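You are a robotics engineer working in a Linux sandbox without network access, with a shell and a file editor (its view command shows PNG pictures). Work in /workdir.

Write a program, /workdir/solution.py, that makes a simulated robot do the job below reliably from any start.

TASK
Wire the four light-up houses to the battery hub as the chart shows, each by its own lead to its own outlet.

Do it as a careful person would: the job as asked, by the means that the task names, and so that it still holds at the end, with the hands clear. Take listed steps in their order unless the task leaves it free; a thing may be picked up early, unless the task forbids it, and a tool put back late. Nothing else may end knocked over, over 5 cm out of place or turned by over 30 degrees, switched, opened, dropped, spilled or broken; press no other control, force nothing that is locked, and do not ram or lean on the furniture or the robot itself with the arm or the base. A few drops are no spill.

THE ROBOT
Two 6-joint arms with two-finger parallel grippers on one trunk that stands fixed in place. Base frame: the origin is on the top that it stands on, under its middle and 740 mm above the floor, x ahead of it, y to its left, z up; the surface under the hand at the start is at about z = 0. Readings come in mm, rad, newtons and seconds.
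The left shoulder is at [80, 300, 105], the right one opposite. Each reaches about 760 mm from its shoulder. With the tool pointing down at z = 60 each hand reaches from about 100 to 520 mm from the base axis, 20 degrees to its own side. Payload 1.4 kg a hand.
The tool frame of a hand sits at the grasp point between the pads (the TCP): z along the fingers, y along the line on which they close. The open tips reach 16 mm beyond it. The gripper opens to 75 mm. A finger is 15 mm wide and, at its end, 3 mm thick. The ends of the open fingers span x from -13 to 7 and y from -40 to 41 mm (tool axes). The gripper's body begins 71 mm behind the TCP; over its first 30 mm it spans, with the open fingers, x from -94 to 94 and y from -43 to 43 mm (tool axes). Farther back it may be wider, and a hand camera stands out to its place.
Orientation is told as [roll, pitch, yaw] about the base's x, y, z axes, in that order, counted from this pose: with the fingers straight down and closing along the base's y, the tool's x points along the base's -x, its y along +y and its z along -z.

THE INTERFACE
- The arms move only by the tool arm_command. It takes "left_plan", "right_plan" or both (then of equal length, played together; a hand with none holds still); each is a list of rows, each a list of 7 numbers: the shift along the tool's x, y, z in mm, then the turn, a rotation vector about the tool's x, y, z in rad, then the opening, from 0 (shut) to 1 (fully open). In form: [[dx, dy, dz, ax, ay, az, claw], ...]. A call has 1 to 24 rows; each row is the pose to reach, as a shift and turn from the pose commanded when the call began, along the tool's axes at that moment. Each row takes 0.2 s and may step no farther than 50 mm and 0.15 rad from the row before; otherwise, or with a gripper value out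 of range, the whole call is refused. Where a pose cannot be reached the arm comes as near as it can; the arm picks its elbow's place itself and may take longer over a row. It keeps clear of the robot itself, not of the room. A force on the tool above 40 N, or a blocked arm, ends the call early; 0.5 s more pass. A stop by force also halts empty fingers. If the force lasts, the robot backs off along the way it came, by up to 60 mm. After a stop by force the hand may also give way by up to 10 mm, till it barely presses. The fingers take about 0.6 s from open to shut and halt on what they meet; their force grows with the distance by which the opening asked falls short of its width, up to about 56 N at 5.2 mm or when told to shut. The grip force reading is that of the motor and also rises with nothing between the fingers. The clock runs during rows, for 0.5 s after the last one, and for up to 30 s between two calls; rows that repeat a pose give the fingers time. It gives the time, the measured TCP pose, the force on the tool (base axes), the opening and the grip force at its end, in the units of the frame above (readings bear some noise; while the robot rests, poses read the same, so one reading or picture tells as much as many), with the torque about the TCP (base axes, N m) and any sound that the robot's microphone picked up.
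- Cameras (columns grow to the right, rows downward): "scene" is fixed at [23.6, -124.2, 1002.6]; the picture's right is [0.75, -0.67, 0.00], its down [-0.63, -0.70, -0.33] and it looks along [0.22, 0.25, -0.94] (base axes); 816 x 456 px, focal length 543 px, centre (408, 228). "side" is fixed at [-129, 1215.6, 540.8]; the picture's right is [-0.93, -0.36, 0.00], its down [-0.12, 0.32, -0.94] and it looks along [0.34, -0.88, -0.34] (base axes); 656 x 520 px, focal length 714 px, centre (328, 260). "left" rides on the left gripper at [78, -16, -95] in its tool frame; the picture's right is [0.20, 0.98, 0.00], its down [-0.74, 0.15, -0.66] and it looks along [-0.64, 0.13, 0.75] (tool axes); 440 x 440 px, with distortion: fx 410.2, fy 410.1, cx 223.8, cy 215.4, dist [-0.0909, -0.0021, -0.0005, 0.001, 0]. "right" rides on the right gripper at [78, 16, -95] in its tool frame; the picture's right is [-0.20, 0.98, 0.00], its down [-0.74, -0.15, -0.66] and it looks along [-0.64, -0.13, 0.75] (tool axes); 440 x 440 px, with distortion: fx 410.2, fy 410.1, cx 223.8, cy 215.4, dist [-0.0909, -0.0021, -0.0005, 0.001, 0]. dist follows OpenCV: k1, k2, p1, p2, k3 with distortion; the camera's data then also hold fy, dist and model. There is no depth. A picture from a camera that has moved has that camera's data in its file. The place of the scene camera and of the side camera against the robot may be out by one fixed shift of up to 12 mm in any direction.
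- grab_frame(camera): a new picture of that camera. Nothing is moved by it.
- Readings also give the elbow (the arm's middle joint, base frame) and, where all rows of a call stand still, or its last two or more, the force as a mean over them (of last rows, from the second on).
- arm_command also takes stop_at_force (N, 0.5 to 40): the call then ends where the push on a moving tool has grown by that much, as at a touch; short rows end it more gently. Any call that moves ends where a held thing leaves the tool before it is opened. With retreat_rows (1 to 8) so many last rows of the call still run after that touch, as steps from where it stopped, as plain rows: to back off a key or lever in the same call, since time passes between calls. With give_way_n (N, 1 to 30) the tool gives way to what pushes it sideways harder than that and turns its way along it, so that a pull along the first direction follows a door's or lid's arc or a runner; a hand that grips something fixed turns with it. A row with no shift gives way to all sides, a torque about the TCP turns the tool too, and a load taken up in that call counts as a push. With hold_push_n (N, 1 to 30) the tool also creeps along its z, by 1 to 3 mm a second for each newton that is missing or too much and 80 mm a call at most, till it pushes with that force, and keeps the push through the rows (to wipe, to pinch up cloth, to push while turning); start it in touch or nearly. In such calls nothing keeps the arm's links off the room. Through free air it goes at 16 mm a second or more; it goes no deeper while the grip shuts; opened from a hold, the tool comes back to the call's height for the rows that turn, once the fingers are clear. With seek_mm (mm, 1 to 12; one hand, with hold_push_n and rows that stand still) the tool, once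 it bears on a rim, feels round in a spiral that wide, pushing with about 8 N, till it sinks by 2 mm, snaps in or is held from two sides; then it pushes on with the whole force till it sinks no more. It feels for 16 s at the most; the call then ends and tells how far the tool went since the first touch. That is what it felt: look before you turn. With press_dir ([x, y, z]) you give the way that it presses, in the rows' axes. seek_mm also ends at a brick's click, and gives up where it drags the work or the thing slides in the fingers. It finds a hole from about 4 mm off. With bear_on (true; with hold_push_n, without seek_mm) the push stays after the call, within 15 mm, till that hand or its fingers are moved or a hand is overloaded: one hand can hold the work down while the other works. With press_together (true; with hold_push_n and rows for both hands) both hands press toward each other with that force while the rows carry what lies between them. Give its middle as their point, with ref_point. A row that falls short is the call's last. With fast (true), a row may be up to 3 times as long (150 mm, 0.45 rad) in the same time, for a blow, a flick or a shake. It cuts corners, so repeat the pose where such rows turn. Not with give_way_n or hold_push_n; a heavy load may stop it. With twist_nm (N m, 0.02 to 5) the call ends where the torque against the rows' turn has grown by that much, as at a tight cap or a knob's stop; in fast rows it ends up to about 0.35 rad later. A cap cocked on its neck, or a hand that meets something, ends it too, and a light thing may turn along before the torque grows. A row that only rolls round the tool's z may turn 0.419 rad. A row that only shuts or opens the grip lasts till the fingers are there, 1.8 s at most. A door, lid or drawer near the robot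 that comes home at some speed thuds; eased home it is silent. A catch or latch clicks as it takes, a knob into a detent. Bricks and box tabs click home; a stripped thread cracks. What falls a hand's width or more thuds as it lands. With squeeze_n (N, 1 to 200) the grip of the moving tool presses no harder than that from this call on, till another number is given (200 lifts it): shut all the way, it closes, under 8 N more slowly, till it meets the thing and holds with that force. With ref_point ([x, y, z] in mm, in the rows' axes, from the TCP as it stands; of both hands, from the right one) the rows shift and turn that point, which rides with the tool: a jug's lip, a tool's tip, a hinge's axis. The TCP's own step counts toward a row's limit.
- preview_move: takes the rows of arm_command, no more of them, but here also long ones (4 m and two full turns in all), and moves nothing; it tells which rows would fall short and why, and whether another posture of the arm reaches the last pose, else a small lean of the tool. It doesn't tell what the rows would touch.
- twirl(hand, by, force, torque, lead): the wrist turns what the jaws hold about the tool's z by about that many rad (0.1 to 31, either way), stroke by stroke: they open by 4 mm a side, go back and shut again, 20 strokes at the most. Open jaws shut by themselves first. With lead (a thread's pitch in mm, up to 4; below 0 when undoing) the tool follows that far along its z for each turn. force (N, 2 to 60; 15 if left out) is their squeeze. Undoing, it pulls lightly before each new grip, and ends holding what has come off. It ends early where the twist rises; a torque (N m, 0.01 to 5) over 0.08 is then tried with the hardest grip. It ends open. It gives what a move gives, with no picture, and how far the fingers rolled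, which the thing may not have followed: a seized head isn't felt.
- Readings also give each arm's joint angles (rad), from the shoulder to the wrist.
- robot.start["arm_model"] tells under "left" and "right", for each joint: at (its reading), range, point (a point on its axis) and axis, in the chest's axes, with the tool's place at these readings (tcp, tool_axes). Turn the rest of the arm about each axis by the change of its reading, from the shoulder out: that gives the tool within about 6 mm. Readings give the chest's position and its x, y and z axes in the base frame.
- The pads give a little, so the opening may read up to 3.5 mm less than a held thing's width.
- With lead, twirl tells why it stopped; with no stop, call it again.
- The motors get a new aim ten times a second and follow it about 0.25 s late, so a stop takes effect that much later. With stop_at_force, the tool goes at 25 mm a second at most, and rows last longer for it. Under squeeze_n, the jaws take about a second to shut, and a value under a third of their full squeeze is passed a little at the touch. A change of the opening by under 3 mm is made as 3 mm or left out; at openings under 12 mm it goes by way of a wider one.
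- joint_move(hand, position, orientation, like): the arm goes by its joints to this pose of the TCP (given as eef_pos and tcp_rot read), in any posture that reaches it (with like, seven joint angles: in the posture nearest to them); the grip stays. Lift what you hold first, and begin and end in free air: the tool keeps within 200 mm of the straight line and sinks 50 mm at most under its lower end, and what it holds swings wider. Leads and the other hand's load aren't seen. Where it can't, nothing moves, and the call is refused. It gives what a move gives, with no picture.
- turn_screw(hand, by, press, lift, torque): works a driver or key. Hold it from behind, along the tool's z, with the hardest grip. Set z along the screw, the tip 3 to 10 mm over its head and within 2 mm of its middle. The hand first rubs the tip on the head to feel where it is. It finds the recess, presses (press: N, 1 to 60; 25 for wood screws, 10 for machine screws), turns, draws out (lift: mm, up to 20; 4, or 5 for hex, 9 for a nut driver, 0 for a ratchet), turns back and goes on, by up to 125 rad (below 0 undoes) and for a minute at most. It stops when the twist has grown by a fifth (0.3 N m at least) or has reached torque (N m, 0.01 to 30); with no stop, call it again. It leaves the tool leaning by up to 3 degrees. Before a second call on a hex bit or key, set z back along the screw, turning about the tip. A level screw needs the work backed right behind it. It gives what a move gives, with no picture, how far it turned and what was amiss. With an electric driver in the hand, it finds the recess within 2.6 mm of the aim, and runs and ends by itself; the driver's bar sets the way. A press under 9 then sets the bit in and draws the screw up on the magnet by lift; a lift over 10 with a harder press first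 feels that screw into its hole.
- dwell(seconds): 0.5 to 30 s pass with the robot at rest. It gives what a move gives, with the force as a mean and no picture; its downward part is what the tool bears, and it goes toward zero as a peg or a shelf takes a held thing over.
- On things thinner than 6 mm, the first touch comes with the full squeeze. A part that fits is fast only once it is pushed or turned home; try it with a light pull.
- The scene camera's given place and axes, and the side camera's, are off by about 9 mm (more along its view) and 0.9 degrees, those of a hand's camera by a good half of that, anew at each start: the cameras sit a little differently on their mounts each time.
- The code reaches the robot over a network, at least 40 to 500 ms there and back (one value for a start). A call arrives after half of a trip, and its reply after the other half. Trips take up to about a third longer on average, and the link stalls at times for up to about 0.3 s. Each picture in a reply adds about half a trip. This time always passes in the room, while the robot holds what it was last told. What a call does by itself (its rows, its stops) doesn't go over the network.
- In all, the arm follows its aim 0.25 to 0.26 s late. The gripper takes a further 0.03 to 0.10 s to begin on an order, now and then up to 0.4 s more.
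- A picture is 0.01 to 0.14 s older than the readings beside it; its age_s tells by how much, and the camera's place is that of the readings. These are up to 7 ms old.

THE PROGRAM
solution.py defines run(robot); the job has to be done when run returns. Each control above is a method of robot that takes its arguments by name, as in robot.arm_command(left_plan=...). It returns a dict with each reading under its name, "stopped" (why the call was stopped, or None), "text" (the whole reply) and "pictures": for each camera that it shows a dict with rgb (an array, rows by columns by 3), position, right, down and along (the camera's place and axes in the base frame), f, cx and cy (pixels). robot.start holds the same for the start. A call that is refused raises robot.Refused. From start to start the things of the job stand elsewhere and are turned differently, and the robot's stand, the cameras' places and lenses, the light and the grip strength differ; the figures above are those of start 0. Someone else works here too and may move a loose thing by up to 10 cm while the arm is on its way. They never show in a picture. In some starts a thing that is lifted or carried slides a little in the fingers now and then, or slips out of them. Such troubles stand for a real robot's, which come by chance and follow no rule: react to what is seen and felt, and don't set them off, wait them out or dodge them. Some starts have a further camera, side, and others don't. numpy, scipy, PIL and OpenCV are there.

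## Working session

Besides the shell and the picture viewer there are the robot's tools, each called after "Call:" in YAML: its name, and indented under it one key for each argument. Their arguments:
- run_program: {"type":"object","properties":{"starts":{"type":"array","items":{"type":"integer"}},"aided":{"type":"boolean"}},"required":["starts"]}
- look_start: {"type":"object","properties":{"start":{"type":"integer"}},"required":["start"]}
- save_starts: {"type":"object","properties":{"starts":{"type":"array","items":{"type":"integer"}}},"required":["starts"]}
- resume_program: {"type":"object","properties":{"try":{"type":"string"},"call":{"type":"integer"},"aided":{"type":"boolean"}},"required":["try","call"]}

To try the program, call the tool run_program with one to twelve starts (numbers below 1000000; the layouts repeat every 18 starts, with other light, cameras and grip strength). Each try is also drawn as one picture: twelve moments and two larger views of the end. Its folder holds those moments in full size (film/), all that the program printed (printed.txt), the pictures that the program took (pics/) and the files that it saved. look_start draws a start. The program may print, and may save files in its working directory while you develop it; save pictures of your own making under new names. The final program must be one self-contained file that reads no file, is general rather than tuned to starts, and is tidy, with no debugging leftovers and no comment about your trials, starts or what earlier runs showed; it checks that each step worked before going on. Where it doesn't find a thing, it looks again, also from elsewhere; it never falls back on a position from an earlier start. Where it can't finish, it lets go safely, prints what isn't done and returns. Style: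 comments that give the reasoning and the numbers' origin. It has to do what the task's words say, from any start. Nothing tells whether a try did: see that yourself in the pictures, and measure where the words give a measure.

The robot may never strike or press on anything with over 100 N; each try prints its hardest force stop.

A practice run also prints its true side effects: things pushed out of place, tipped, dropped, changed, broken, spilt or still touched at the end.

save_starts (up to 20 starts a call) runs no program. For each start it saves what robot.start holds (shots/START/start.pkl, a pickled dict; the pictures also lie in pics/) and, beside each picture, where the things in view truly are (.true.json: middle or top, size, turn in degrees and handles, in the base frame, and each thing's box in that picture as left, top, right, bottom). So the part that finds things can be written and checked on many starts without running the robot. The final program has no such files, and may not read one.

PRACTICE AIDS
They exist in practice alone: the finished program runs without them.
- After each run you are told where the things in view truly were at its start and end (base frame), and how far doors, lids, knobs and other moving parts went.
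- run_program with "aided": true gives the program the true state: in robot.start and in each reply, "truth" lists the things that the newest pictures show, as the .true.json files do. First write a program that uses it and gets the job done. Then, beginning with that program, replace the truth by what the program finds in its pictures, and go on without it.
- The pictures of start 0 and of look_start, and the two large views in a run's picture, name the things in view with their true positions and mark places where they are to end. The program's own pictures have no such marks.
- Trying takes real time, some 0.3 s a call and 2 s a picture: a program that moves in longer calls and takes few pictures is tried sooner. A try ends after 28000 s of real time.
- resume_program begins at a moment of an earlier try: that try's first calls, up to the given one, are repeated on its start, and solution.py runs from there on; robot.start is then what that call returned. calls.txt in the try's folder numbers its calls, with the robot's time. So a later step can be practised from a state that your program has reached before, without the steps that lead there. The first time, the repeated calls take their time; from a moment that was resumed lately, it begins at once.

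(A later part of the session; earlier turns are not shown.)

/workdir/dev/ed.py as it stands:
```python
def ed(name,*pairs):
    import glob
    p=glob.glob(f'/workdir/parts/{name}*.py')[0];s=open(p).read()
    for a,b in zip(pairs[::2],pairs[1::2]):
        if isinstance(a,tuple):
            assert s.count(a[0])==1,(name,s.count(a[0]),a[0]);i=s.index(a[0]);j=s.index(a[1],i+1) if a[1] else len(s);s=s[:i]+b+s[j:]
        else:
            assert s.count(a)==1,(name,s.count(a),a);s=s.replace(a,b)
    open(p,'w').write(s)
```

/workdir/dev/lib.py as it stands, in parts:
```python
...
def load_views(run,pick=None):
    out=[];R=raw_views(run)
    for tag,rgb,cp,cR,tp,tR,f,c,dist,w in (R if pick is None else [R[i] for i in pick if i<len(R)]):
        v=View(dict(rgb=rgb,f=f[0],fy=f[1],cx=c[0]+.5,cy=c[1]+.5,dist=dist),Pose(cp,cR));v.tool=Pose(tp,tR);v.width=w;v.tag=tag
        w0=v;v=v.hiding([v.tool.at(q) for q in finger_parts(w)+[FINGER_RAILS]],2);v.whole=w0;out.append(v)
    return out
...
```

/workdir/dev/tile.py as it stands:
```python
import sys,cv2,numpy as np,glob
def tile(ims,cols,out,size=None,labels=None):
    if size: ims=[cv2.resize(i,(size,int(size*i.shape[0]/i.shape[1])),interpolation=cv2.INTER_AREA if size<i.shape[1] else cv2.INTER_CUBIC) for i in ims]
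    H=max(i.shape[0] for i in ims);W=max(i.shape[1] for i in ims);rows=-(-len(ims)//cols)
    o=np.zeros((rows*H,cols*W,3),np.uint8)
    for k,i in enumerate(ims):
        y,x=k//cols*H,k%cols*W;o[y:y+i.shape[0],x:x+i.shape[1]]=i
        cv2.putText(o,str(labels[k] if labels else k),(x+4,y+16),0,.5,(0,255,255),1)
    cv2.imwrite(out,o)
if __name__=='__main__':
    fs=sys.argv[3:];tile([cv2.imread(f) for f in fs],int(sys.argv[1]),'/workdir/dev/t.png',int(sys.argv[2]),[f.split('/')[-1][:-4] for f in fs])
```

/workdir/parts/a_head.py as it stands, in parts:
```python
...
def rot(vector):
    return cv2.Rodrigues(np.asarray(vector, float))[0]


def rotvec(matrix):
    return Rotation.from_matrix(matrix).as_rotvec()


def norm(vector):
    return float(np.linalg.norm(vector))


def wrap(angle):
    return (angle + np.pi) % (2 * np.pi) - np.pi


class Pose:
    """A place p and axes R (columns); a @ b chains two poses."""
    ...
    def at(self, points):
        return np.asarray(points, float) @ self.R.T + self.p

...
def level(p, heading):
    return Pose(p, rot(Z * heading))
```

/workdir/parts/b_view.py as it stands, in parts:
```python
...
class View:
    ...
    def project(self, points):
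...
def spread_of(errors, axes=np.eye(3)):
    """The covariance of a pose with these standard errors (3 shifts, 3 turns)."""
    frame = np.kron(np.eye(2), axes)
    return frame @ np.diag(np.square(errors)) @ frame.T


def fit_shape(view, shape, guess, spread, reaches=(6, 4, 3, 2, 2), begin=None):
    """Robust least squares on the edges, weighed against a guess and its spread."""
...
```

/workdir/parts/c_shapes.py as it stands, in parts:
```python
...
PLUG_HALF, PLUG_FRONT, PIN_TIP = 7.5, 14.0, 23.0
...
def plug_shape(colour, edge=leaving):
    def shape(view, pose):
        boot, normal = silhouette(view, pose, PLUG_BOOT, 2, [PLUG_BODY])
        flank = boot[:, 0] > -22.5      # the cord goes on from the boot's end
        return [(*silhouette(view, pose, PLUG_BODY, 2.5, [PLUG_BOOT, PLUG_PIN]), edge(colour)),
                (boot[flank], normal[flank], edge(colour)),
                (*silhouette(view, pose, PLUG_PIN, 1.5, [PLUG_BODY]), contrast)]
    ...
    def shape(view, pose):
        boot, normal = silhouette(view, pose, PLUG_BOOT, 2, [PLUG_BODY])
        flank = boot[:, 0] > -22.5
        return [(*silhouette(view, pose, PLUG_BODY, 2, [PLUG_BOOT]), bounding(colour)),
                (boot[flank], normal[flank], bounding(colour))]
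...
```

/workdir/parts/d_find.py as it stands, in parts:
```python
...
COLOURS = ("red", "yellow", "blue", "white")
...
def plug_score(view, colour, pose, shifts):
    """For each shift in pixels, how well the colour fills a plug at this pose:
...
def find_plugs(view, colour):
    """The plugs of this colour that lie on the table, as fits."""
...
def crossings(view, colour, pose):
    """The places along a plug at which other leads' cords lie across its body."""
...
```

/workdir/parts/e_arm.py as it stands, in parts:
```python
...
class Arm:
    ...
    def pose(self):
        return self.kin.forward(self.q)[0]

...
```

```bash
cd /workdir && cat parts/b_view.py; sed -n 20,60p dev/lib.py; cat dev/t_multi.py
```

```text
# ---------------------------------------------------------------- pictures

def sample(image, uv):
    """The image's values at the pixel places uv (any shape, last axis 2)."""
    uv = np.asarray(uv, np.float32)
    grid = uv.reshape(-1, uv.shape[-2] if uv.ndim > 1 else 1, 2)
    out = cv2.remap(image, grid[..., 0], grid[..., 1], cv2.INTER_LINEAR,
                    borderMode=cv2.BORDER_CONSTANT, borderValue=0)
    return out.reshape(uv.shape[:-1] + image.shape[2:])


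def ramp(value, low, high):
    return np.clip((value - low) / (high - low), 0, 1)


def camera_pose(picture):
    u, _, v = np.linalg.svd(np.array([picture[k] for k in ("right", "down", "along")], float))
    return Pose(picture["position"], (u @ v).T)


class View:
    """One picture with its camera; colours are told against the green table,
    which takes out each camera's brightness and colour cast."""

    def __init__(self, picture, pose=None):
        self.pose = pose or camera_pose(picture)
        self.f = np.array([picture["f"], picture.get("fy", picture["f"])], float)
        self.c = np.array([picture["cx"], picture["cy"]], float) - 0.5
        self.dist = np.array(picture.get("dist", np.zeros(5)), float)
        self.rgb = np.asarray(picture["rgb"], np.float32)[..., :3]
        self.free = np.zeros(self.rgb.shape[:2], np.float32)    # 0 where hidden
        self.free[2:-2, 2:-2] = 1
        log = np.log(cv2.GaussianBlur(self.rgb, (0, 0), 0.8) + 4)
        red, blue, light = log[..., 0] - log[..., 1], log[..., 2] - log[..., 1], log[..., 1]
        # The table is the commonest mid-bright colour that lacks red.
        table = (red > -0.3) & (red < -0.045) & (abs(blue + 0.04) < 0.13) & (light > 4.1)
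        table &= cv2.resize(self.on_level(np.moveaxis(np.mgrid[:table.shape[1]:20, :table.shape[0]:20], 0, -1), 0)[..., 0].T,
                            table.shape[::-1]) < 500
        if table.sum() > 500:
            tone = [np.median(v[table]) for v in (red, blue, light)]
        else:
            tone = [-0.1, -0.04, 4.8]
        self.red, self.blue, self.light = red - tone[0], blue - tone[1], light - tone[2]
        self.rgb = self.rgb * np.float32(125 / np.exp(tone[2]))
        self.maps, self.slopes = {}, None

    def project(self, points):
        local = (np.asarray(points, float) - self.pose.p) @ self.pose.R
        depth = np.maximum(local[..., 2], 1)
        x, y = local[..., 0] / depth, local[..., 1] / depth
        k1, k2, p1, p2, k3 = self.dist
        r = np.minimum(x * x + y * y, 1.5)
        gain = 1 + r * (k1 + r * (k2 + r * k3))
        return np.stack([x * gain + 2 * p1 * x * y + p2 * (r + 2 * x * x),
                         y * gain + 2 * p2 * x * y + p1 * (r + 2 * y * y)], -1) * self.f + self.c

    def ray(self, uv):
        lens = np.array([[self.f[0], 0, self.c[0]], [0, self.f[1], self.c[1]], [0, 0, 1]])
        flat = cv2.undistortPoints(np.asarray(uv, float).reshape(-1, 1, 2), lens, self.dist)[:, 0]
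        return (np.c_[flat, np.ones(len(flat))] @ self.pose.R.T).reshape(np.shape(uv)[:-1] + (3,))

    def on_level(self, uv, z):
        """Where the rays through uv meet the height z."""
        ray = self.ray(uv)
        return self.pose.p + ray * (z - self.pose.p[2]) / np.minimum(ray[..., 2:], -0.02)

    def scale(self, point):
        """Pixels per mm at a point."""
        return self.f[0] / max((point - self.pose.p) @ self.pose.R[:, 2], 1)

    def sees(self, points):
        return sample(self.free, self.project(points)) > 0.9

    def hiding(self, parts, margin):
        """This view without what lies behind these convex parts."""
        view = copy.copy(self)
        view.free, view.slopes = self.free.copy(), None
        for part in parts:
            hull = cv2.convexHull(np.clip(self.project(part), -3000, 3000).round().astype(np.int32))
            cv2.fillConvexPoly(view.free, hull, 0)
            cv2.polylines(view.free, [hull], True, 0, 2 * margin)
        return view

    def strands(self, colour):
        """The likeness for cords. The table may look white in the hand's shadow, but
        a white cord is lighter than what lies round it."""
        if colour != "white":
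            return self.likeness(colour)
        if "strands" not in self.maps:
            self.maps["strands"] = self.likeness(colour) * ramp(self.light - cv2.blur(self.light, (41, 41)), 0.03, 0.15)
        return self.maps["strands"]

    def likeness(self, colour):
        """0 to 1 for each pixel. In logs against the table, (red, blue) is about
        (1.2, -0.1) for red, (0.35, -1.3) for yellow, (-0.4, 0.6) for blue and
        (0.15, 0) for white, in light and in shade."""
        if colour not in self.maps:
            red, blue, light = self.red, self.blue, self.light
            if colour == "red":
                like = ramp(red, 0.4, 0.8) * ramp(blue, -0.9, -0.6)
            elif colour == "yellow":
                like = ramp(blue, -0.4, -0.8) * ramp(red, 0.9, 0.7)
            elif colour == "blue":
                like = ramp(blue, 0.18, 0.4) * ramp(red, 0.05, -0.1)
            else:
                like = (ramp(red + 0.12 * np.clip(light, 0, 1), 0.04, 0.11) * ramp(red, 0.42, 0.3)
                        * ramp(abs(blue), 0.28, 0.17) * ramp(light, -0.6, -0.35))
            self.maps[colour] = like.astype(np.float32)
        return self.maps[colour]


# ---------------------------------------------------------------- fitting a shape to edges
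# A shape gives, for a view and a pose, groups of (points in its own frame,
# their normals in the picture, a scorer). A scorer rates each step of the
# profiles that run along the normals, half a pixel apart.

def slope(profile, order=1):
    return gaussian_filter1d(profile, 1.4, axis=1, order=order, mode="nearest") * 2 ** order


def contrast(view, uv):
    return np.linalg.norm(slope(sample(view.rgb, uv)), axis=2) / 1.7


def darker(view, uv):
    change = slope(sample(view.rgb, uv))
    return np.linalg.norm(change, axis=2) / 1.7 * (change @ [1, 0.5, 0.5] < 0)


def thin_line(view, uv):
    return np.maximum(-slope(sample(view.rgb, uv).mean(axis=2), 2), 0)


def leaving(colour):
    """Scores edges at which this colour ends."""
    def scorer(view, uv):
        like = sample(view.likeness(colour), uv)
        drop = -gaussian_filter1d(like, 3.0, axis=1, order=1, mode="nearest") * 7.5
        return contrast(view, uv) * ramp(drop, 0.05, 0.6)
    return scorer


def bounding(colour):
    """Scores any edge, but rather one that has this colour on its inner side:
    in the hand's shadow a plug may lose its colour."""
    def scorer(view, uv):
        like = sample(view.likeness(colour), uv)
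        inner, outer = (like[:, np.clip(np.arange(like.shape[1]) + k, 0, like.shape[1] - 1)] for k in (-5, 5))
        return contrast(view, uv) * (0.4 + 0.3 * inner + 0.5 * ramp(inner - outer, 0, 0.6))
    return scorer


class Lines:
    """Printed or moulded edges: segments (from, to, a direction to the dark side)."""

    def __init__(self, segments, scorer=darker, gap=1.5):
        rows = []
        for a, b, dark in segments:
            a, b = np.array(a, float), np.array(b, float)
            count = max(1, round(norm(b - a) / gap))
            rows += [(a + (b - a) * (k + 0.5) / count, (b - a) / norm(b - a), dark) for k in range(count)]
        self.points, self.along, self.dark = (np.array(v, float) for v in zip(*rows))
        self.scorer = scorer

    def __call__(self, view, pose):
        uv, ahead, aside = (view.project(pose.at(self.points + 0.2 * v)) for v in (0, self.along, self.dark))
        normal = (ahead - uv)[:, ::-1] * [1, -1]
        normal /= np.linalg.norm(normal, axis=1, keepdims=True) + 1e-9
        normal *= np.sign(((aside - uv) * normal).sum(axis=1, keepdims=True))
        return self.points, normal, self.scorer


def loop(corners, facing):
    """The segments of a closed outline, light inside if it runs anticlockwise
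    as seen from the side that it faces."""
    corners = np.asarray(corners, float)
    return [(a, b, np.cross(b - a, facing) / norm(b - a)) for a, b in zip(corners, np.roll(corners, -1, axis=0))]


def silhouette(view, pose, part, gap=2.5, behind=()):
    """Points and normals along the outline of a convex part, without those
    that fall on the parts named in behind."""
    def hull(vertices):
        uv = view.project(pose.at(vertices)).astype(np.float32)
        order = cv2.convexHull(uv, returnPoints=False)[:, 0]
        order = np.r_[order, order[0]]
        return uv[order].astype(float), vertices[order]

    def normals(uv):
        normal = np.diff(uv, axis=0)[:, ::-1] * [1, -1]
        return normal / (np.linalg.norm(normal, axis=1, keepdims=True) + 1e-9)

    uv, vertices = hull(part)
    length = np.r_[0, np.cumsum(np.linalg.norm(np.diff(uv, axis=0), axis=1) + 1e-9)]
    steps = np.arange(length[-1] * 1e-4, length[-1], max(gap, length[-1] / 400))
    side = np.searchsorted(length, steps) - 1
    share = ((steps - length[side]) / np.diff(length)[side])[:, None]
    points = vertices[side] + share * (vertices[side + 1] - vertices[side])
    places = uv[side] + share * (uv[side + 1] - uv[side])
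    keep = np.ones(len(steps), bool)
    for other in behind:
        rim = hull(other)[0]
        out = normals(rim)
        keep &= (places @ out.T - (rim[:-1] * out).sum(axis=1)).max(axis=1) > 1.5
    return points[keep], normals(uv)[side][keep]


def find_edges(view, groups, pose, reach):
    """For each visible point of a shape: the best edge within reach pixels."""
    steps = np.arange(-reach - 3, reach + 3.1, 0.5)
    found = []
    for number, (points, normal, scorer) in enumerate(groups):
        uv = view.project(pose.at(points))
        seen = sample(view.free, uv) > 0.9 if len(uv) else np.zeros(0, bool)
        if not seen.any():
            continue
        points, normal, uv = points[seen], normal[seen], uv[seen]
        path = uv[:, None] + steps[:, None] * normal[:, None]
        beside = 0.6 * normal[:, None, ::-1] * [1, -1]
        score = (scorer(view, path + beside) + scorer(view, path - beside)) / 2
        peak = (score >= np.roll(score, 1, 1)) & (score >= np.roll(score, -1, 1)) & (abs(steps) <= reach)
        rating = np.sqrt(score) * peak * sample(view.free, path) * np.exp(-0.5 * (steps / reach) ** 2)
        rows, best = np.arange(len(uv)), rating.argmax(axis=1).clip(1, len(steps) - 2)
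        a, b, c = (score[rows, best + k] for k in (-1, 0, 1))
        offset = steps[best] + 0.5 * np.clip((a - c) / (2 * (a - 2 * b + c) - 1e-9), -1, 1)
        # Grain makes slopes of up to 2 grey levels a pixel.
        trust = ramp(b, 1.5, 5) * (rating[rows, best] > 0)
        found.append((points, normal, uv + offset[:, None] * normal, trust, np.full(len(uv), number)))
    return [np.concatenate(v) for v in zip(*found)] if found else None


class Fit:
    """A fitted pose. count: visible points; support: the share of them that lie
    on an edge; shares: the same for each group; spread: the pose's covariance."""

    def __init__(self, pose, count=0, support=0.0, shares=None, spread=None):
        self.pose, self.count, self.support = pose, count, support
        self.shares, self.spread = shares or {}, spread


def spread_of(errors, axes=np.eye(3)):
    """The covariance of a pose with these standard errors (3 shifts, 3 turns)."""
    frame = np.kron(np.eye(2), axes)
    return frame @ np.diag(np.square(errors)) @ frame.T


def fit_shape(view, shape, guess, spread, reaches=(6, 4, 3, 2, 2), begin=None):
    """Robust least squares on the edges, weighed against a guess and its spread."""
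    prior = np.linalg.inv(spread)
    pose = begin or guess
    for reach in reaches:
        found = find_edges(view, shape(view, pose), pose, reach)
        if found is None:
            return Fit(guess)
        points, normal, target, trust, group = found
        for _ in range(4):
            world = pose.at(points)
            uv = view.project(world)
            miss = ((uv - target) * normal).sum(axis=1)
            gain = np.stack([((view.project(world + 0.1 * e) - uv) * normal).sum(axis=1) / 0.1
                             for e in (X, Y, Z)], axis=1)
            gain = np.c_[gain, np.cross(world - pose.p, gain)]
            # Neighbouring points err alike, so each counts as if 0.7 px off.
            weight = trust / (1 + (miss / (0.3 * reach)) ** 2) / 0.7 ** 2
            info = gain.T @ (gain * weight[:, None]) + prior
            astray = np.r_[pose.p - guess.p, rotvec(pose.R @ guess.R.T)]
            step = -np.linalg.solve(info, gain.T @ (weight * miss) + prior @ astray)
            pose = Pose(pose.p + step[:3], rot(step[3:]) @ pose.R)
    good = trust * (abs(miss) < 1.0)
    shares = {int(g): float(good[group == g].mean()) for g in np.unique(group)}
    return Fit(pose, len(good), float(good.mean()), shares, np.linalg.inv(info))


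def slide(view, shape, pose, radius, step=2):
    """Slides a shape's light-to-dark edges over the picture by up to radius
    pixels. Gives the best score and the shift in pixels."""
    if view.slopes is None:
        grey = cv2.GaussianBlur(np.log(view.rgb @ np.float32([0.6, 0.3, 0.1]) + 25), (0, 0), 1.3)
        dx, dy = cv2.Sobel(grey, -1, 1, 0) / 8, cv2.Sobel(grey, -1, 0, 1) / 8
        size = np.hypot(dx, dy) + 1e-6
        layers = []
        for angle in np.arange(12) * np.pi / 6:
            agree = ramp(-(dx * np.cos(angle) + dy * np.sin(angle)) / size, 0.6, 0.9)
            layer = (ramp(size, 0.008, 0.04) * agree * view.free).astype(np.float32)
            layers.append(np.pad(cv2.GaussianBlur(cv2.dilate(layer, np.ones((3, 3))), (0, 0), 1.0), 1))
        view.slopes = np.array(layers)
    layers = view.slopes
    groups = [g for g in shape(view, pose) if g[2] is not thin_line]
    points, normal = (np.concatenate([g[k] for g in groups]) for k in (0, 1))
    every = max(1, len(points) // 150)
    uv = view.project(pose.at(points[::every])).round().astype(int) + 1
    layer = np.round(np.arctan2(normal[::every, 1], normal[::every, 0]) * 6 / np.pi).astype(int) % 12
    shifts = np.arange(-radius, radius + 1, step)
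    cols = np.clip(uv[:, 0, None] + shifts, 0, layers.shape[2] - 1)
    rows = np.clip(uv[:, 1, None] + shifts, 0, layers.shape[1] - 1)
    score = layers[layer[:, None, None], rows[:, :, None], cols[:, None, :]].mean(axis=0)
    row, col = np.unravel_index(score.argmax(), score.shape)
    return float(score[row, col]), np.array([shifts[col], shifts[row]], float)

    im=cv2.resize(im,None,fx=z,fy=z,interpolation=cv2.INTER_CUBIC)
    for q,o in pts: cv2.circle(im,tuple(((q-lo+.5)*z).astype(int).tolist()),1,(0,255,0) if o else (255,0,255),-1)
    return im
def joint_cal(items,make,params,free,iters=4,reach=2.5):
    """items: [view,pose,extra]; refine poses and the shape's parameters together"""
    for it in range(iters):
        H=np.zeros((len(free),len(free)));b=np.zeros(len(free));sup=[]
        for item in items:
            v,pose,ex=item;sh=make(ex,**params);fit=fit_shape(v,sh,pose,spread_of([50,50,50,.1,.1,.1]),(reach,2));item[1]=pose=fit.pose;sup.append(fit.support)
            P,n,t,tr,g=find_edges(v,sh(v,pose),pose,reach);W=pose.at(P);uv=v.project(W);m=((uv-t)*n).sum(1)
            G=np.stack([((v.project(W+.1*e)-uv)*n).sum(1)/.1 for e in (X,Y,Z)],1);G=np.c_[G,np.cross(W-pose.p,G)]
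            D=[]
            for k in free:
                g2=make(ex,**dict(params,**{k:params[k]+.1}))(v,pose);d=np.zeros(len(P))
                for gi,(P2,n2,_) in enumerate(g2):
                    s=g==gi
                    if not s.any() or not len(P2): continue
                    u2=v.project(pose.at(P2));j=(np.linalg.norm(uv[s][:,None]-u2,axis=2)+20*(1-n[s]@n2.T)).argmin(1)
                    d[s]=np.clip(((u2[j]-uv[s])*(n[s]+n2[j])/2).sum(1)/.1,-8,8)
                D.append(d)
            D=np.array(D).T;w=tr/(1+(m/.6)**2);A=G.T@(G*w[:,None])+np.diag([1e-4]*3+[50]*3);B=G.T@(D*w[:,None]);Ai=np.linalg.inv(A)
            H+=D.T@(D*w[:,None])-B.T@Ai@B;b+=D.T@(w*m)-B.T@Ai@(G.T@(w*m))
        st=-np.linalg.solve(H+np.eye(len(free))*.5,b)
        for k,s in zip(free,st): params[k]=round(float(params[k]+np.clip(s,-1,1)),2)
        print(params,'support',np.round(np.mean(sup),3),np.round(np.min(sup),2))
    return params
def load_run(pattern,tag=None):
    out=[]
    for f in sorted(glob.glob('/workdir/runs/'+pattern+'/pics.pkl')):
        for p in pickle.load(open(f,'rb')):
            p['run']=f.split('/')[-2]
            if tag is None or p['tag']==tag: out.append(p)
    return out
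EYES={}
def view_of(p):
    key=(p['run'],p['side']);mount=Pose(*p['mount'])
    if key not in EYES:
        EYES[key]=find_camera(loadpic(f'/workdir/runs/{key[0]}/pics/000_{key[1]}.png'),mount,75.)
        if EYES[key] is None:
            q=[q for q in load_run(p['run'],'finger') if q['side']==p['side']][0];EYES[key]=find_camera(q,mount,q['width']);print('start picture failed',key)
    tool=camera_pose(p)@mount.inv();v=View(p,tool@EYES[key]);v.tool=tool;v.width=p['width']
exec(open('/workdir/dev/lib.py').read())
# usage: cols size run:ids run:ids
cols=int(sys.argv[1]);size=int(sys.argv[2]);ims=[];tags=[]
for a in sys.argv[3:]:
    run,ids=a.split(':');pick=[]
    for s in ids.split(','): pick+=list(range(int(s.split('-')[0]),int(s.split('-')[1])+1)) if '-' in s else [int(s)]
    R=raw_views(run)
    for i in pick:
        ims.append(R[i][1][...,::-1].copy());tags.append(run[:3]+'/'+run[9:]+' '+R[i][0])
tile(ims,cols,'/workdir/dev/t.png',size,tags)
```

```bash
cd /workdir && grep -n "def raw_views" -A22 dev/lib.py; cat > dev/t_roll.py <<'EOF'
exec(open('/workdir/dev/lib.py').read())
import re
def fit_plug2(view, colour, guess, roll):
    scale = view.scale(guess.p)
    reach = max(3, round(2.5 * scale))
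    R=Pose(R=rot(X*roll))
    flat = level([*guess.p[:2], PLUG_HALF+1.8], guess.heading)@R
    doubt=spread_of([12, 12, 4, 0.25, 0.1, 0.2],flat.R@R.R.T)
    fit = fit_shape(view, plug_shape(colour), flat, doubt, (reach, reach, 3, 2, 2), level(guess.p,guess.heading)@R)
    if scale > 2:
        fit = fit_shape(view, plug_shape(colour, bounding), flat, doubt, (3, 2, 2), fit.pose)
    fit.rating = (fit.support + plug_score(view, colour, fit.pose, np.zeros((1, 2)))[0]) / 2
    return fit
for i in (107,108,109,110,111,112,113,114,115,124):
    v=run_view('028_start40',i) if 'run_view' in globals() else None
    print(i,[(f.pose.p.round(),round(np.degrees(f.pose.heading)),round(float(f.rating),2)) for f in find_plugs(v,'yellow')],end=' | ')
    f=max((fit_plug2(v,'yellow',level([238,y,9],-.35),np.pi/4) for y in (-20,-14,-8,-2)),key=lambda f:f.rating);print(f.pose.p.round(),np.degrees(rotvec(level([0,0,0],f.pose.heading).R.T@f.pose.R)).round(),round(np.degrees(f.pose.heading)),round(float(f.rating),2))
EOF
```

```text
65:def raw_views(run):
66-    f=open(f'/workdir/runs/{run}/views.pkl','rb');out=[]
67-    while True:
68-        try: x=pickle.load(f)
69-        except Exception: return out
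70-        out+=x if isinstance(x,list) else [x]
71-def load_views(run,pick=None):
72-    out=[];R=raw_views(run)
73-    for tag,rgb,cp,cR,tp,tR,f,c,dist,w in (R if pick is None else [R[i] for i in pick if i<len(R)]):
74-        v=View(dict(rgb=rgb,f=f[0],fy=f[1],cx=c[0]+.5,cy=c[1]+.5,dist=dist),Pose(cp,cR));v.tool=Pose(tp,tR);v.width=w;v.tag=tag
75-        w0=v;v=v.hiding([v.tool.at(q) for q in finger_parts(w)+[FINGER_RAILS]],2);v.whole=w0;out.append(v)
76-    return out
77-def sheet(run,cols=4,pick=None,size=None):
78-    V=load_views(run,pick)
79-    tile([v.rgb.clip(0,255).astype(np.uint8)[...,::-1].copy() for v in V],cols,'/workdir/dev/t.png',size,[v.tag for v in V])
```

```bash
cd /workdir && sed -i "s/v=run_view('028_start40',i) if 'run_view' in globals() else None/v=load_views('028_start40',[i])[0]/; 2i def log(*a,when=True): pass" dev/t_roll.py && python3 dev/t_roll.py
```

```text
107 [(array([236., -12.,  13.]), 168, 0.54), (array([485.,  65.,   8.]), 0, 0.52)] | [235. -12.  13.] [51.  1. -1.] -21 0.96
108 [(array([238.,  -3.,   0.]), -22, 0.81), (array([432.,  93.,  10.]), 3, 0.56)] | [236. -10.  10.] [52.  0. -0.] -22 0.93
109 [(array([238., -13.,  14.]), -11, 0.54)] | [237. -13.  13.] [52.  1. -1.] -22 0.95
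110 [(array([238., -20.,   1.]), -20, 0.93)] | [237. -13.  12.] [50.  1. -1.] -21 1.0
111 [(array([228., -12.,  20.]), -23, 0.59)] | [236. -14.  14.] [52.  1. -0.] -21 0.96
112 [(array([238., -14.,   8.]), -20, 0.9)] | [237. -12.  12.] [51.  2. -1.] -21 0.99
113 [(array([227., -11.,  22.]), -23, 0.61)] | [236. -14.  14.] [51.  0. -0.] -22 0.97
114 [(array([232., -12.,  20.]), -22, 0.82)] | [237. -13.  13.] [50.  2. -1.] -21 0.97
115 [(array([238., -17.,   7.]), -21, 0.85)] | [236. -15.  10.] [51. -1.  0.] -21 0.99
124 [(array([239.,   1.,  11.]), -10, 0.98)] | [237.   1.  12.] [83.  2. -1.] -10 0.97
```

```bash
cd /workdir && python3 - <<'EOF'
import sys;sys.path.insert(0,'/workdir/dev')
from ed import ed
ed('d',('''def fit_plug(view, colour, guess):''','''def crossings('''),'''def fit_rolled(view, colour, guess, roll=0.0):
    """A plug that lies on the table, or on a cord, about at this pose and rolled so far."""
    scale = view.scale(guess.p)
    reach = max(3, round(2.5 * scale))
    flat, rolled = level([*guess.p[:2], PLUG_HALF + 3 * roll], guess.heading), Pose(R=rot(X * roll))
    doubt = spread_of([12, 12, 4, 0.05 + 0.25 * roll, 0.05, 0.2], flat.R)
    fit = fit_shape(view, plug_shape(colour), flat @ rolled, doubt, (reach, reach, 3, 2, 2), guess @ rolled)
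    if scale > 2:       # from close by, glossy faces show their true edges beyond the colour
        fit = fit_shape(view, plug_shape(colour, bounding), flat @ rolled, doubt, (3, 2, 2), fit.pose)
    fit.rating = (fit.support + plug_score(view, colour, fit.pose, np.zeros((1, 2)))[0]) / 2
    return fit


def fit_plug(view, colour, guess):
    """Mostly a plug lies flat, but its cord's twist may hold it up on an edge. The
    pads will roll it square, so the roll is left out of its pose."""
    fit = fit_rolled(view, colour, guess)
    if 0.35 < fit.rating < 0.9:
        edgewise = fit_rolled(view, colour, level(guess.p, guess.heading), np.pi / 4)
        if edgewise.rating > max(0.8, fit.rating + 0.08):
            edgewise.pose = level(edgewise.pose.p, edgewise.pose.heading)
            return edgewise
    return fit


''',
'''        best = max((fit_plug(view, colour, pose) for _, pose in tries[:4]), key=lambda fit: fit.rating)
        # The body is alike at both ends, so weigh the plug against its reverse.
        pair = [best, fit_plug(view, colour, best.pose @ level((0, 0, 0), np.pi))]
''','''        best = max((fit_rolled(view, colour, pose) for _, pose in tries[:4]), key=lambda fit: fit.rating)
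        # The body is alike at both ends, so weigh the plug against its reverse.
        pair = [fit_plug(view, colour, best.pose @ level((0, 0, 0), turn)) for turn in (0, np.pi)]
''')
EOF
cat > dev/t_roll.py <<'EOF'
exec(open('/workdir/dev/lib.py').read())
def log(*a,when=True): pass
new=find_plugs
G=dict(globals());exec(open('/workdir/old/parts_028/d_find.py').read(),G);old=G['find_plugs']
ims=[];tags=[];T=[0,0];n=[0,0,0]
for run,ids in [(a.split(':')[0],range(*map(int,a.split(':')[1].split(',')))) for a in sys.argv[1:]]:
    for v in load_views(run,ids):
        for c in COLOURS:
            r=[]
            for k,fn in enumerate((old,new)):
                t=time.time();r.append([f for f in fn(v,c) if f.rating>(.72 if c=='white' else .6) and f.count>30 and f.pose.p[0]<420]);T[k]+=time.time()-t
            for a,b,w in ((r[0],r[1],'lost'),(r[1],r[0],'new')):
                for f in a:
                    n[0]+=w=='new'
                    if not any(norm(f.pose.p-g.pose.p)<7 and abs(wrap(f.pose.heading-g.pose.heading))<.3 for g in b):
                        uv=v.project(f.pose.p).astype(int);im=v.rgb.clip(0,255).astype(np.uint8)[...,::-1].copy()
                        cv2.arrowedLine(im,tuple(uv.tolist()),tuple(v.project(f.pose.at(X*30)).astype(int).tolist()),(255,0,255),1)
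                        im=np.pad(im,((90,90),(90,90),(0,0)))[uv[1]:uv[1]+180,uv[0]:uv[0]+180]
                        if im.shape[:2]==(180,180): ims.append(im);tags.append(f"{w} {run[9:]}/{v.tag.split()[0]} {c[0]} {f.rating:.2f}")
print(T,n,len(ims));tile(ims[:60],10,'/workdir/dev/t.png',180,tags)
EOF
python3 dev/t_roll.py 028_start40:100,130 028_start40:10,200,5 028_start16:10,260,5 028_start42:10,200,5
```

```text
[66.61757636070251, 91.85162305831909] [235, 0, 0] 25
```

View /workdir/dev/t.png

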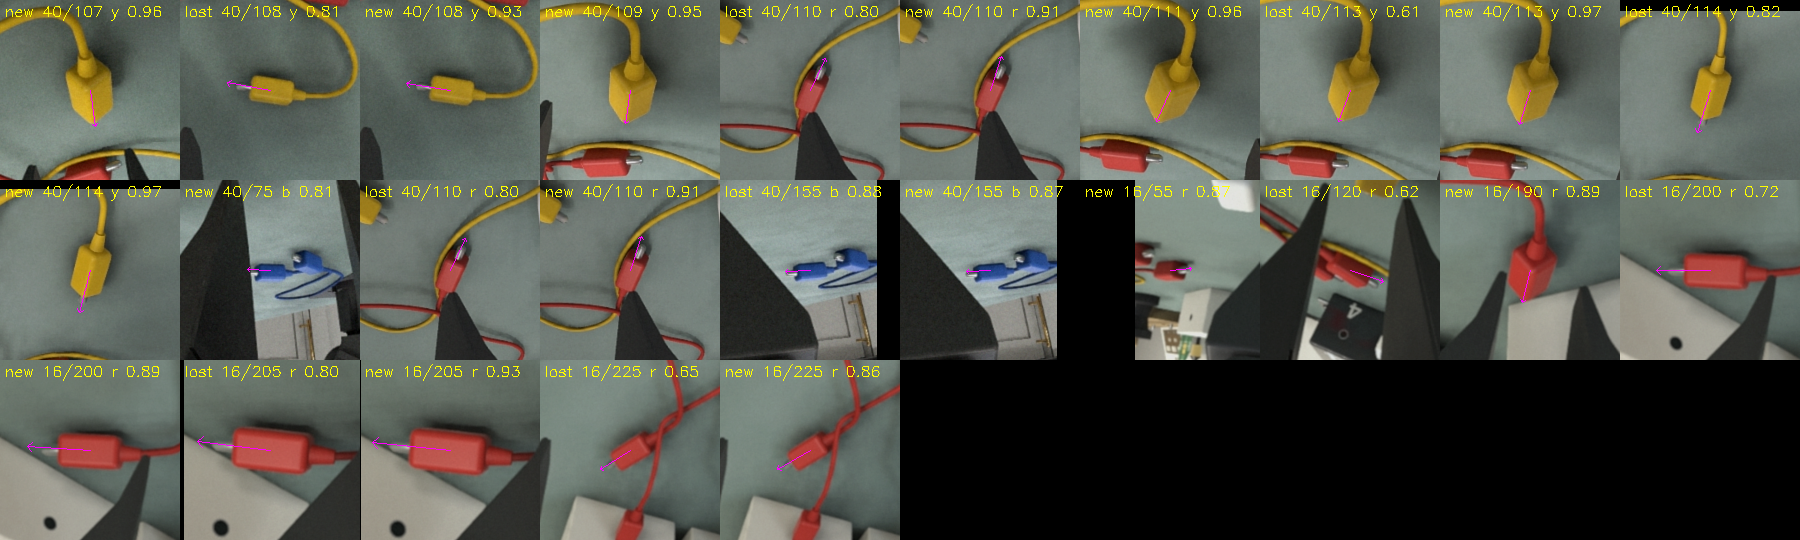

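```bash
cd /workdir && grep -h " sight" runs/02[5-8]*/log.txt | awk '{print $(NF-1)}' | sort -n | awk '{a[int($1*20)/20]++} END{for(k in a) print k,a[k]}' | sort -n; for f in runs/02[5-8]*/log.txt; do grep " sight" $f | awk -v f=$f '$(NF-1)<0.86{print substr(f,6,11),$0}' ; done | cut -c1-120 | head -60; sed -n 108,191p parts/c_shapes.py;  python3 dev/t_multi.py 3 440 028_start42:205-207
```

```text
0.3 4
0.4 1
0.6 1
0.65 1
0.7 4
0.75 9
0.8 26
0.85 49
0.9 269
0.95 1284
1 897
025_start26   292 v89      sight [421.2   1.8   0.5] [0.5 -0.6  0.2] 0.75 154
025_start26   576 v163     sight [422.7  -0.4  -0.1] [0.4 -0.4 -0.1] 0.81 229
025_start26   578 v164     sight [422.3   0.    0. ] [0.7 -0.7  0.2] 0.82 202
025_start27   208 v43      sight [435.8 296.4  -0.4] [0.3 -0.4 -0.2] 0.82 141
025_start27   211 v44      sight [434.  295.6  -1.3] [0.2 -0.1 -0.3] 0.83 146
025_start27   664 v174     sight [431.1  -6.1  -0.3] [0.3  0.1 -0.4] 0.82 130
025_start27   666 v175     sight [431.4  -6.   -0.1] [0.3  0.  -0.5] 0.73 132
025_start27   668 v176     sight [431.3  -6.4   0.1] [0.2  0.2 -0.5] 0.82 172
025_start27   670 v177     sight [431.6  -6.2   1.3] [0.4 -0.  -0.5] 0.82 159
025_start27   672 v178     sight [431.9  -6.4   1.6] [0.4  0.1 -0.4] 0.85 163
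025_start27   673 v179     sight [431.8  -6.6   1.2] [0.4  0.  -0.5] 0.81 165
025_start27   675 v180     sight [431.7  -6.7   0.3] [0.2  0.1 -0.5] 0.82 162
025_start27   676 v181     sight [431.2  -6.3   0.2] [0.2  0.1 -0.6] 0.83 165
025_start27   681 v182     sight [433.7  -7.5   0.3] [0.3 -0.2 -0.8] 0.77 174
025_start27   685 v183     sight [432.2  -7.1   0.3] [0.2  0.  -0.7] 0.79 152
025_start33   435 v131     sight [414.6   5.6  -0.6] [-0.1 -2.1  0.7] 0.69 191
026_start14   656 v209     sight [424.8 288.   -0.6] [-0.2  0.7 -0.6] 0.84 172
026_start14   658 v210     sight [424.7 288.9  -0.5] [-0.1  0.6 -0.5] 0.81 151
026_start14   660 v211     sight [424.7 290.1  -0.6] [-0.1  0.6 -0.3] 0.84 155
026_start14   662 v212     sight [424.8 290.6  -0.4] [0.   0.5 -0.2] 0.84 156
026_start16   909 v264     sight [424.2 -212.6   -0.8] [-0.6 -0.4 -1.1] 0.78 154
026_start27   217 v46      sight [435.8 295.7  -0.6] [0.4 -0.5 -0.2] 0.83 139
026_start27   219 v47      sight [434.  295.2  -1.5] [0.2 -0.4 -0.3] 0.82 146
027_start14   798 v210     sight [427.7 489.8  -1.2] [0.5 -0.2  0.1] 0.77 103
027_start14   800 v211     sight [426.9 489.6  -0.5] [0.3  0.3 -0.4] 0.71 132
027_start14   803 v213     sight [427.  491.6   0. ] [0.6 -0.5  0.3] 0.85 136
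027_start14   804 v214     sight [426.5 491.2   0.2] [0.6 -0.5  0.1] 0.85 136
027_start14   806 v215     sight [426.1 491.5   0.2] [0.6 -0.2  0.1] 0.84 139
027_start14   808 v217     sight [426.2 491.2  -0.8] [0.5 -0.4  0.1] 0.84 133
027_start16   516 v126     sight [420.8 200.6  -0.6] [0.2 0.2 0.8] 0.82 108
027_start16   518 v127     sight [420.5 201.   -0.9] [0.3 -0.   0.8] 0.79 115
027_start27   234 v46      sight [435.8 294.7  -0.6] [0.3 -0.3 -0.5] 0.83 139
027_start27   236 v47      sight [434.3 295.1  -1.5] [0.3 -0.2 -0.4] 0.84 146
027_start3/   430 v82      sight [420.7 -209.3    0.2] [-0.7  0.4 -0.2] 0.85 136
027_start3/   443 v87      sight [420.9 -210.7   -0.3] [-0.8 -0.2 -0.5] 0.85 172
027_start3/  1173 v272     sight [421.9 403.2  -0.1] [0.6 -0.3 -0. ] 0.74 137
027_start4/   862 v187     sight [425.3 -211.5   -1. ] [-0.5  0.1 -0.3] 0.75 119
027_start4/   865 v188     sight [425.6 -212.2   -1. ] [-0.6 -0.1 -0.2] 0.75 134
027_start4/   868 v189     sight [425.6 -212.3   -1.2] [-0.6 -0.2 -0.5] 0.83 131
027_start4/   870 v190     sight [426.  -212.4   -1.1] [-0.7 -0.5 -0.8] 0.84 128
027_start4/   872 v191     sight [425.7 -212.3   -1.5] [-0.8 -0.5 -0.8] 0.83 127
027_start4/   879 v193     sight [427.9 -212.2   -0.6] [-0.8 -1.  -0.8] 0.77 144
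027_start4/   882 v194     sight [426.  -212.    -1.4] [-0.7 -0.7 -0.6] 0.85 148
027_start6/   954 v214     sight [430.5   2.1   1.5] [-3.6  5.6 -2.6] 0.33 198
027_start6/   961 v217     sight [432.4  -0.3   3. ] [-3.2  4.8 -2.9] 0.4 193
027_start6/   990 v221     sight [437.6   0.   -4.6] [-4.8  4.1 -3.3] 0.33 197
027_start6/  1000 v223     sight [442.9  -2.3  -4.5] [-3.6  6.2 -7.7] 0.3 218
027_start6/  1008 v226     sight [438.4   0.6  -5.2] [-5.   3.2 -3.5] 0.33 186
028_start42   858 v206     sight [437.9   0.1  -0.4] [0.  0.2 0.8] 0.84 201
028_start42   860 v207     sight [436.7   0.3  -0. ] [-0.1  6.9  0.2] 0.6 236
028_start43   801 v165     sight [420.9 205.8  -0.7] [-0.1  0.6  0.7] 0.74 114
028_start43   804 v166     sight [421.5 206.   -1.2] [0.1 0.2 1.1] 0.84 121
         -35, 14, -35, 0]],
    3: [[29, 9, 35, 23, 34, 34, 27, 46, 11, 51, 23, 56, 30, 64, 33, 75, 30, 86, 24, 94, 13, 100, -6, 101,
         -18, 98, -30, 89, -35, 74, -15, 73, -12, 81, -5, 85, 3, 85, 9, 82, 12, 74, 11, 67, 5, 60, -11, 59,
         -11, 43, 1, 42, 10, 39, 14, 33, 14, 25, 9, 17, 0, 15, -12, 18, -17, 29, -37, 27, -35, 19, -29, 8,
         -15, 0, 5, -1, 23, 4]],
    4: [[26, 20, 40, 20, 40, 35, 26, 35, 26, 100, 4, 100, -38, 35, -38, 20, 7, 20, 7, 0, 26, 0],
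        [7, 35, -22, 35, 8, 82]],
}


def digit_outlines(digit, foot, up):
    """A digit that stands on foot and reads from -x; up is as long as it is high."""
    outlines = [np.reshape(outline, (-1, 2)) / 100 for outline in DIGITS[digit]]
    return [foot - np.outer(o[:, 0], Y * norm(up)) + np.outer(o[:, 1], up) for o in outlines]


def digit_edges(digit, foot, up):
    return [s for o in digit_outlines(digit, foot, up) for s in loop(o, np.cross(-Y, up) / norm(up))]


# The frames of the hub and the houses lie on the table under the middle of the
# face with the sockets; x points into that face.
SOCKET_Z, FIXTURE_TOP = 32.0, 50.0
OUTLET_GAP, HUB_HALF, HUB_DEPTH = 40.0, 84.0, 68.0
PLINTH_HALF, PLINTH_DEPTH = 42.0, 84.0
FRONT_X, FRONT_HALF, EAVES_Z, RIDGE_Z = 49.8, 35.0, 112.0, 147.0


def outlet(number):
    return np.array([0, (2.5 - number) * OUTLET_GAP, SOCKET_Z])


HUB_LINES = [
    Lines([s for n in DIGITS for s in digit_edges(n, outlet(n) + [0, 0.3, -28.4], Z * 13.6)]),
    Lines([s for n in DIGITS for s in digit_edges(n, outlet(n) + [4.3, 0.1, 18], X * 28.9)], gap=3),
    Lines([s for n in DIGITS for s in loop(circle(outlet(n), 3.55, 24), -X)], thin_line)]


def hub_shape(view, pose):
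    """The small digits, the large ones on top and the outlets' rings."""
    return [lines(view, pose) for lines in HUB_LINES]


def on_front(*corners):
    return [(FRONT_X, y, z) for y, z in corners]


PLINTH = box((0, -PLINTH_HALF, 1.5), (PLINTH_DEPTH, PLINTH_HALF, FIXTURE_TOP - 0.15))
HOUSE_LINES = [
    Lines(loop(circle(Z * SOCKET_Z, 3.3, 24)[::-1], -X), gap=0.8),
    Lines([(*on_front((-FRONT_HALF, 49.85), (FRONT_HALF, 49.85)), Z)], gap=2.5),
    Lines(loop(on_front((-7.7, 50), (7.7, 50), (7.7, 83.1), (-7.7, 83.1)), -X)[1:]
          + loop(on_front((7.4, 102), (-7.4, 102), (-7.4, 116.6), (7.4, 116.6)), -X), gap=2.5)]


def house_shape(view, pose):
    """The socket, the foot of the house's front, its door and window, and the plinth."""
    points, normal = silhouette(view, pose, PLINTH, 4)
    near = points[:, 0] < 30     # farther back, neighbours and the chart lie behind it
    return [lines(view, pose) for lines in HOUSE_LINES] + [(points[near], normal[near], darker)]


# The chart's frame lies in its lowest number's square, x into the card, z up
# along it. The card leans back by 0.5 rad, about 210 mm behind the hub's face.
CHART_ROWS = np.outer(np.arange(4), Z * 50.0)
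# The fields of a row: their middle's y and z, and their half sizes.
CHART_SQUARE, CHART_BAR = (0, 0, 24.8, 19.8), (107.1, -11.8, 73.9, 6.3)
CHART_NAME, CHART_ICON = (280, 0, 65, 19), (369, -7, 13, 12.5)


def patch(centre, y, z, half_y, half_z, count=2):
    """A grid of points over an upright rectangle."""
    return np.array([(0, y + a * half_y, z + b * half_z) for a in np.linspace(-1, 1, count)
                     for b in np.linspace(-1, 1, count)]) + centre


CHART_LINES = [Lines([s for row in CHART_ROWS for s in loop(patch(row, *field)[[0, 2, 3, 1]], -X)], gap=gap)
               for field, gap in ((CHART_SQUARE, 4), (CHART_BAR, 10))]
CHART_DIGITS = {n: Lines(digit_edges(n, Z * -16.3, Z * 33)) for n in DIGITS}


def chart_shape(view, pose):
    """The dark squares with the outlets' numbers and the bars in the leads' colours."""
    return [lines(view, pose) for lines in CHART_LINES]
```

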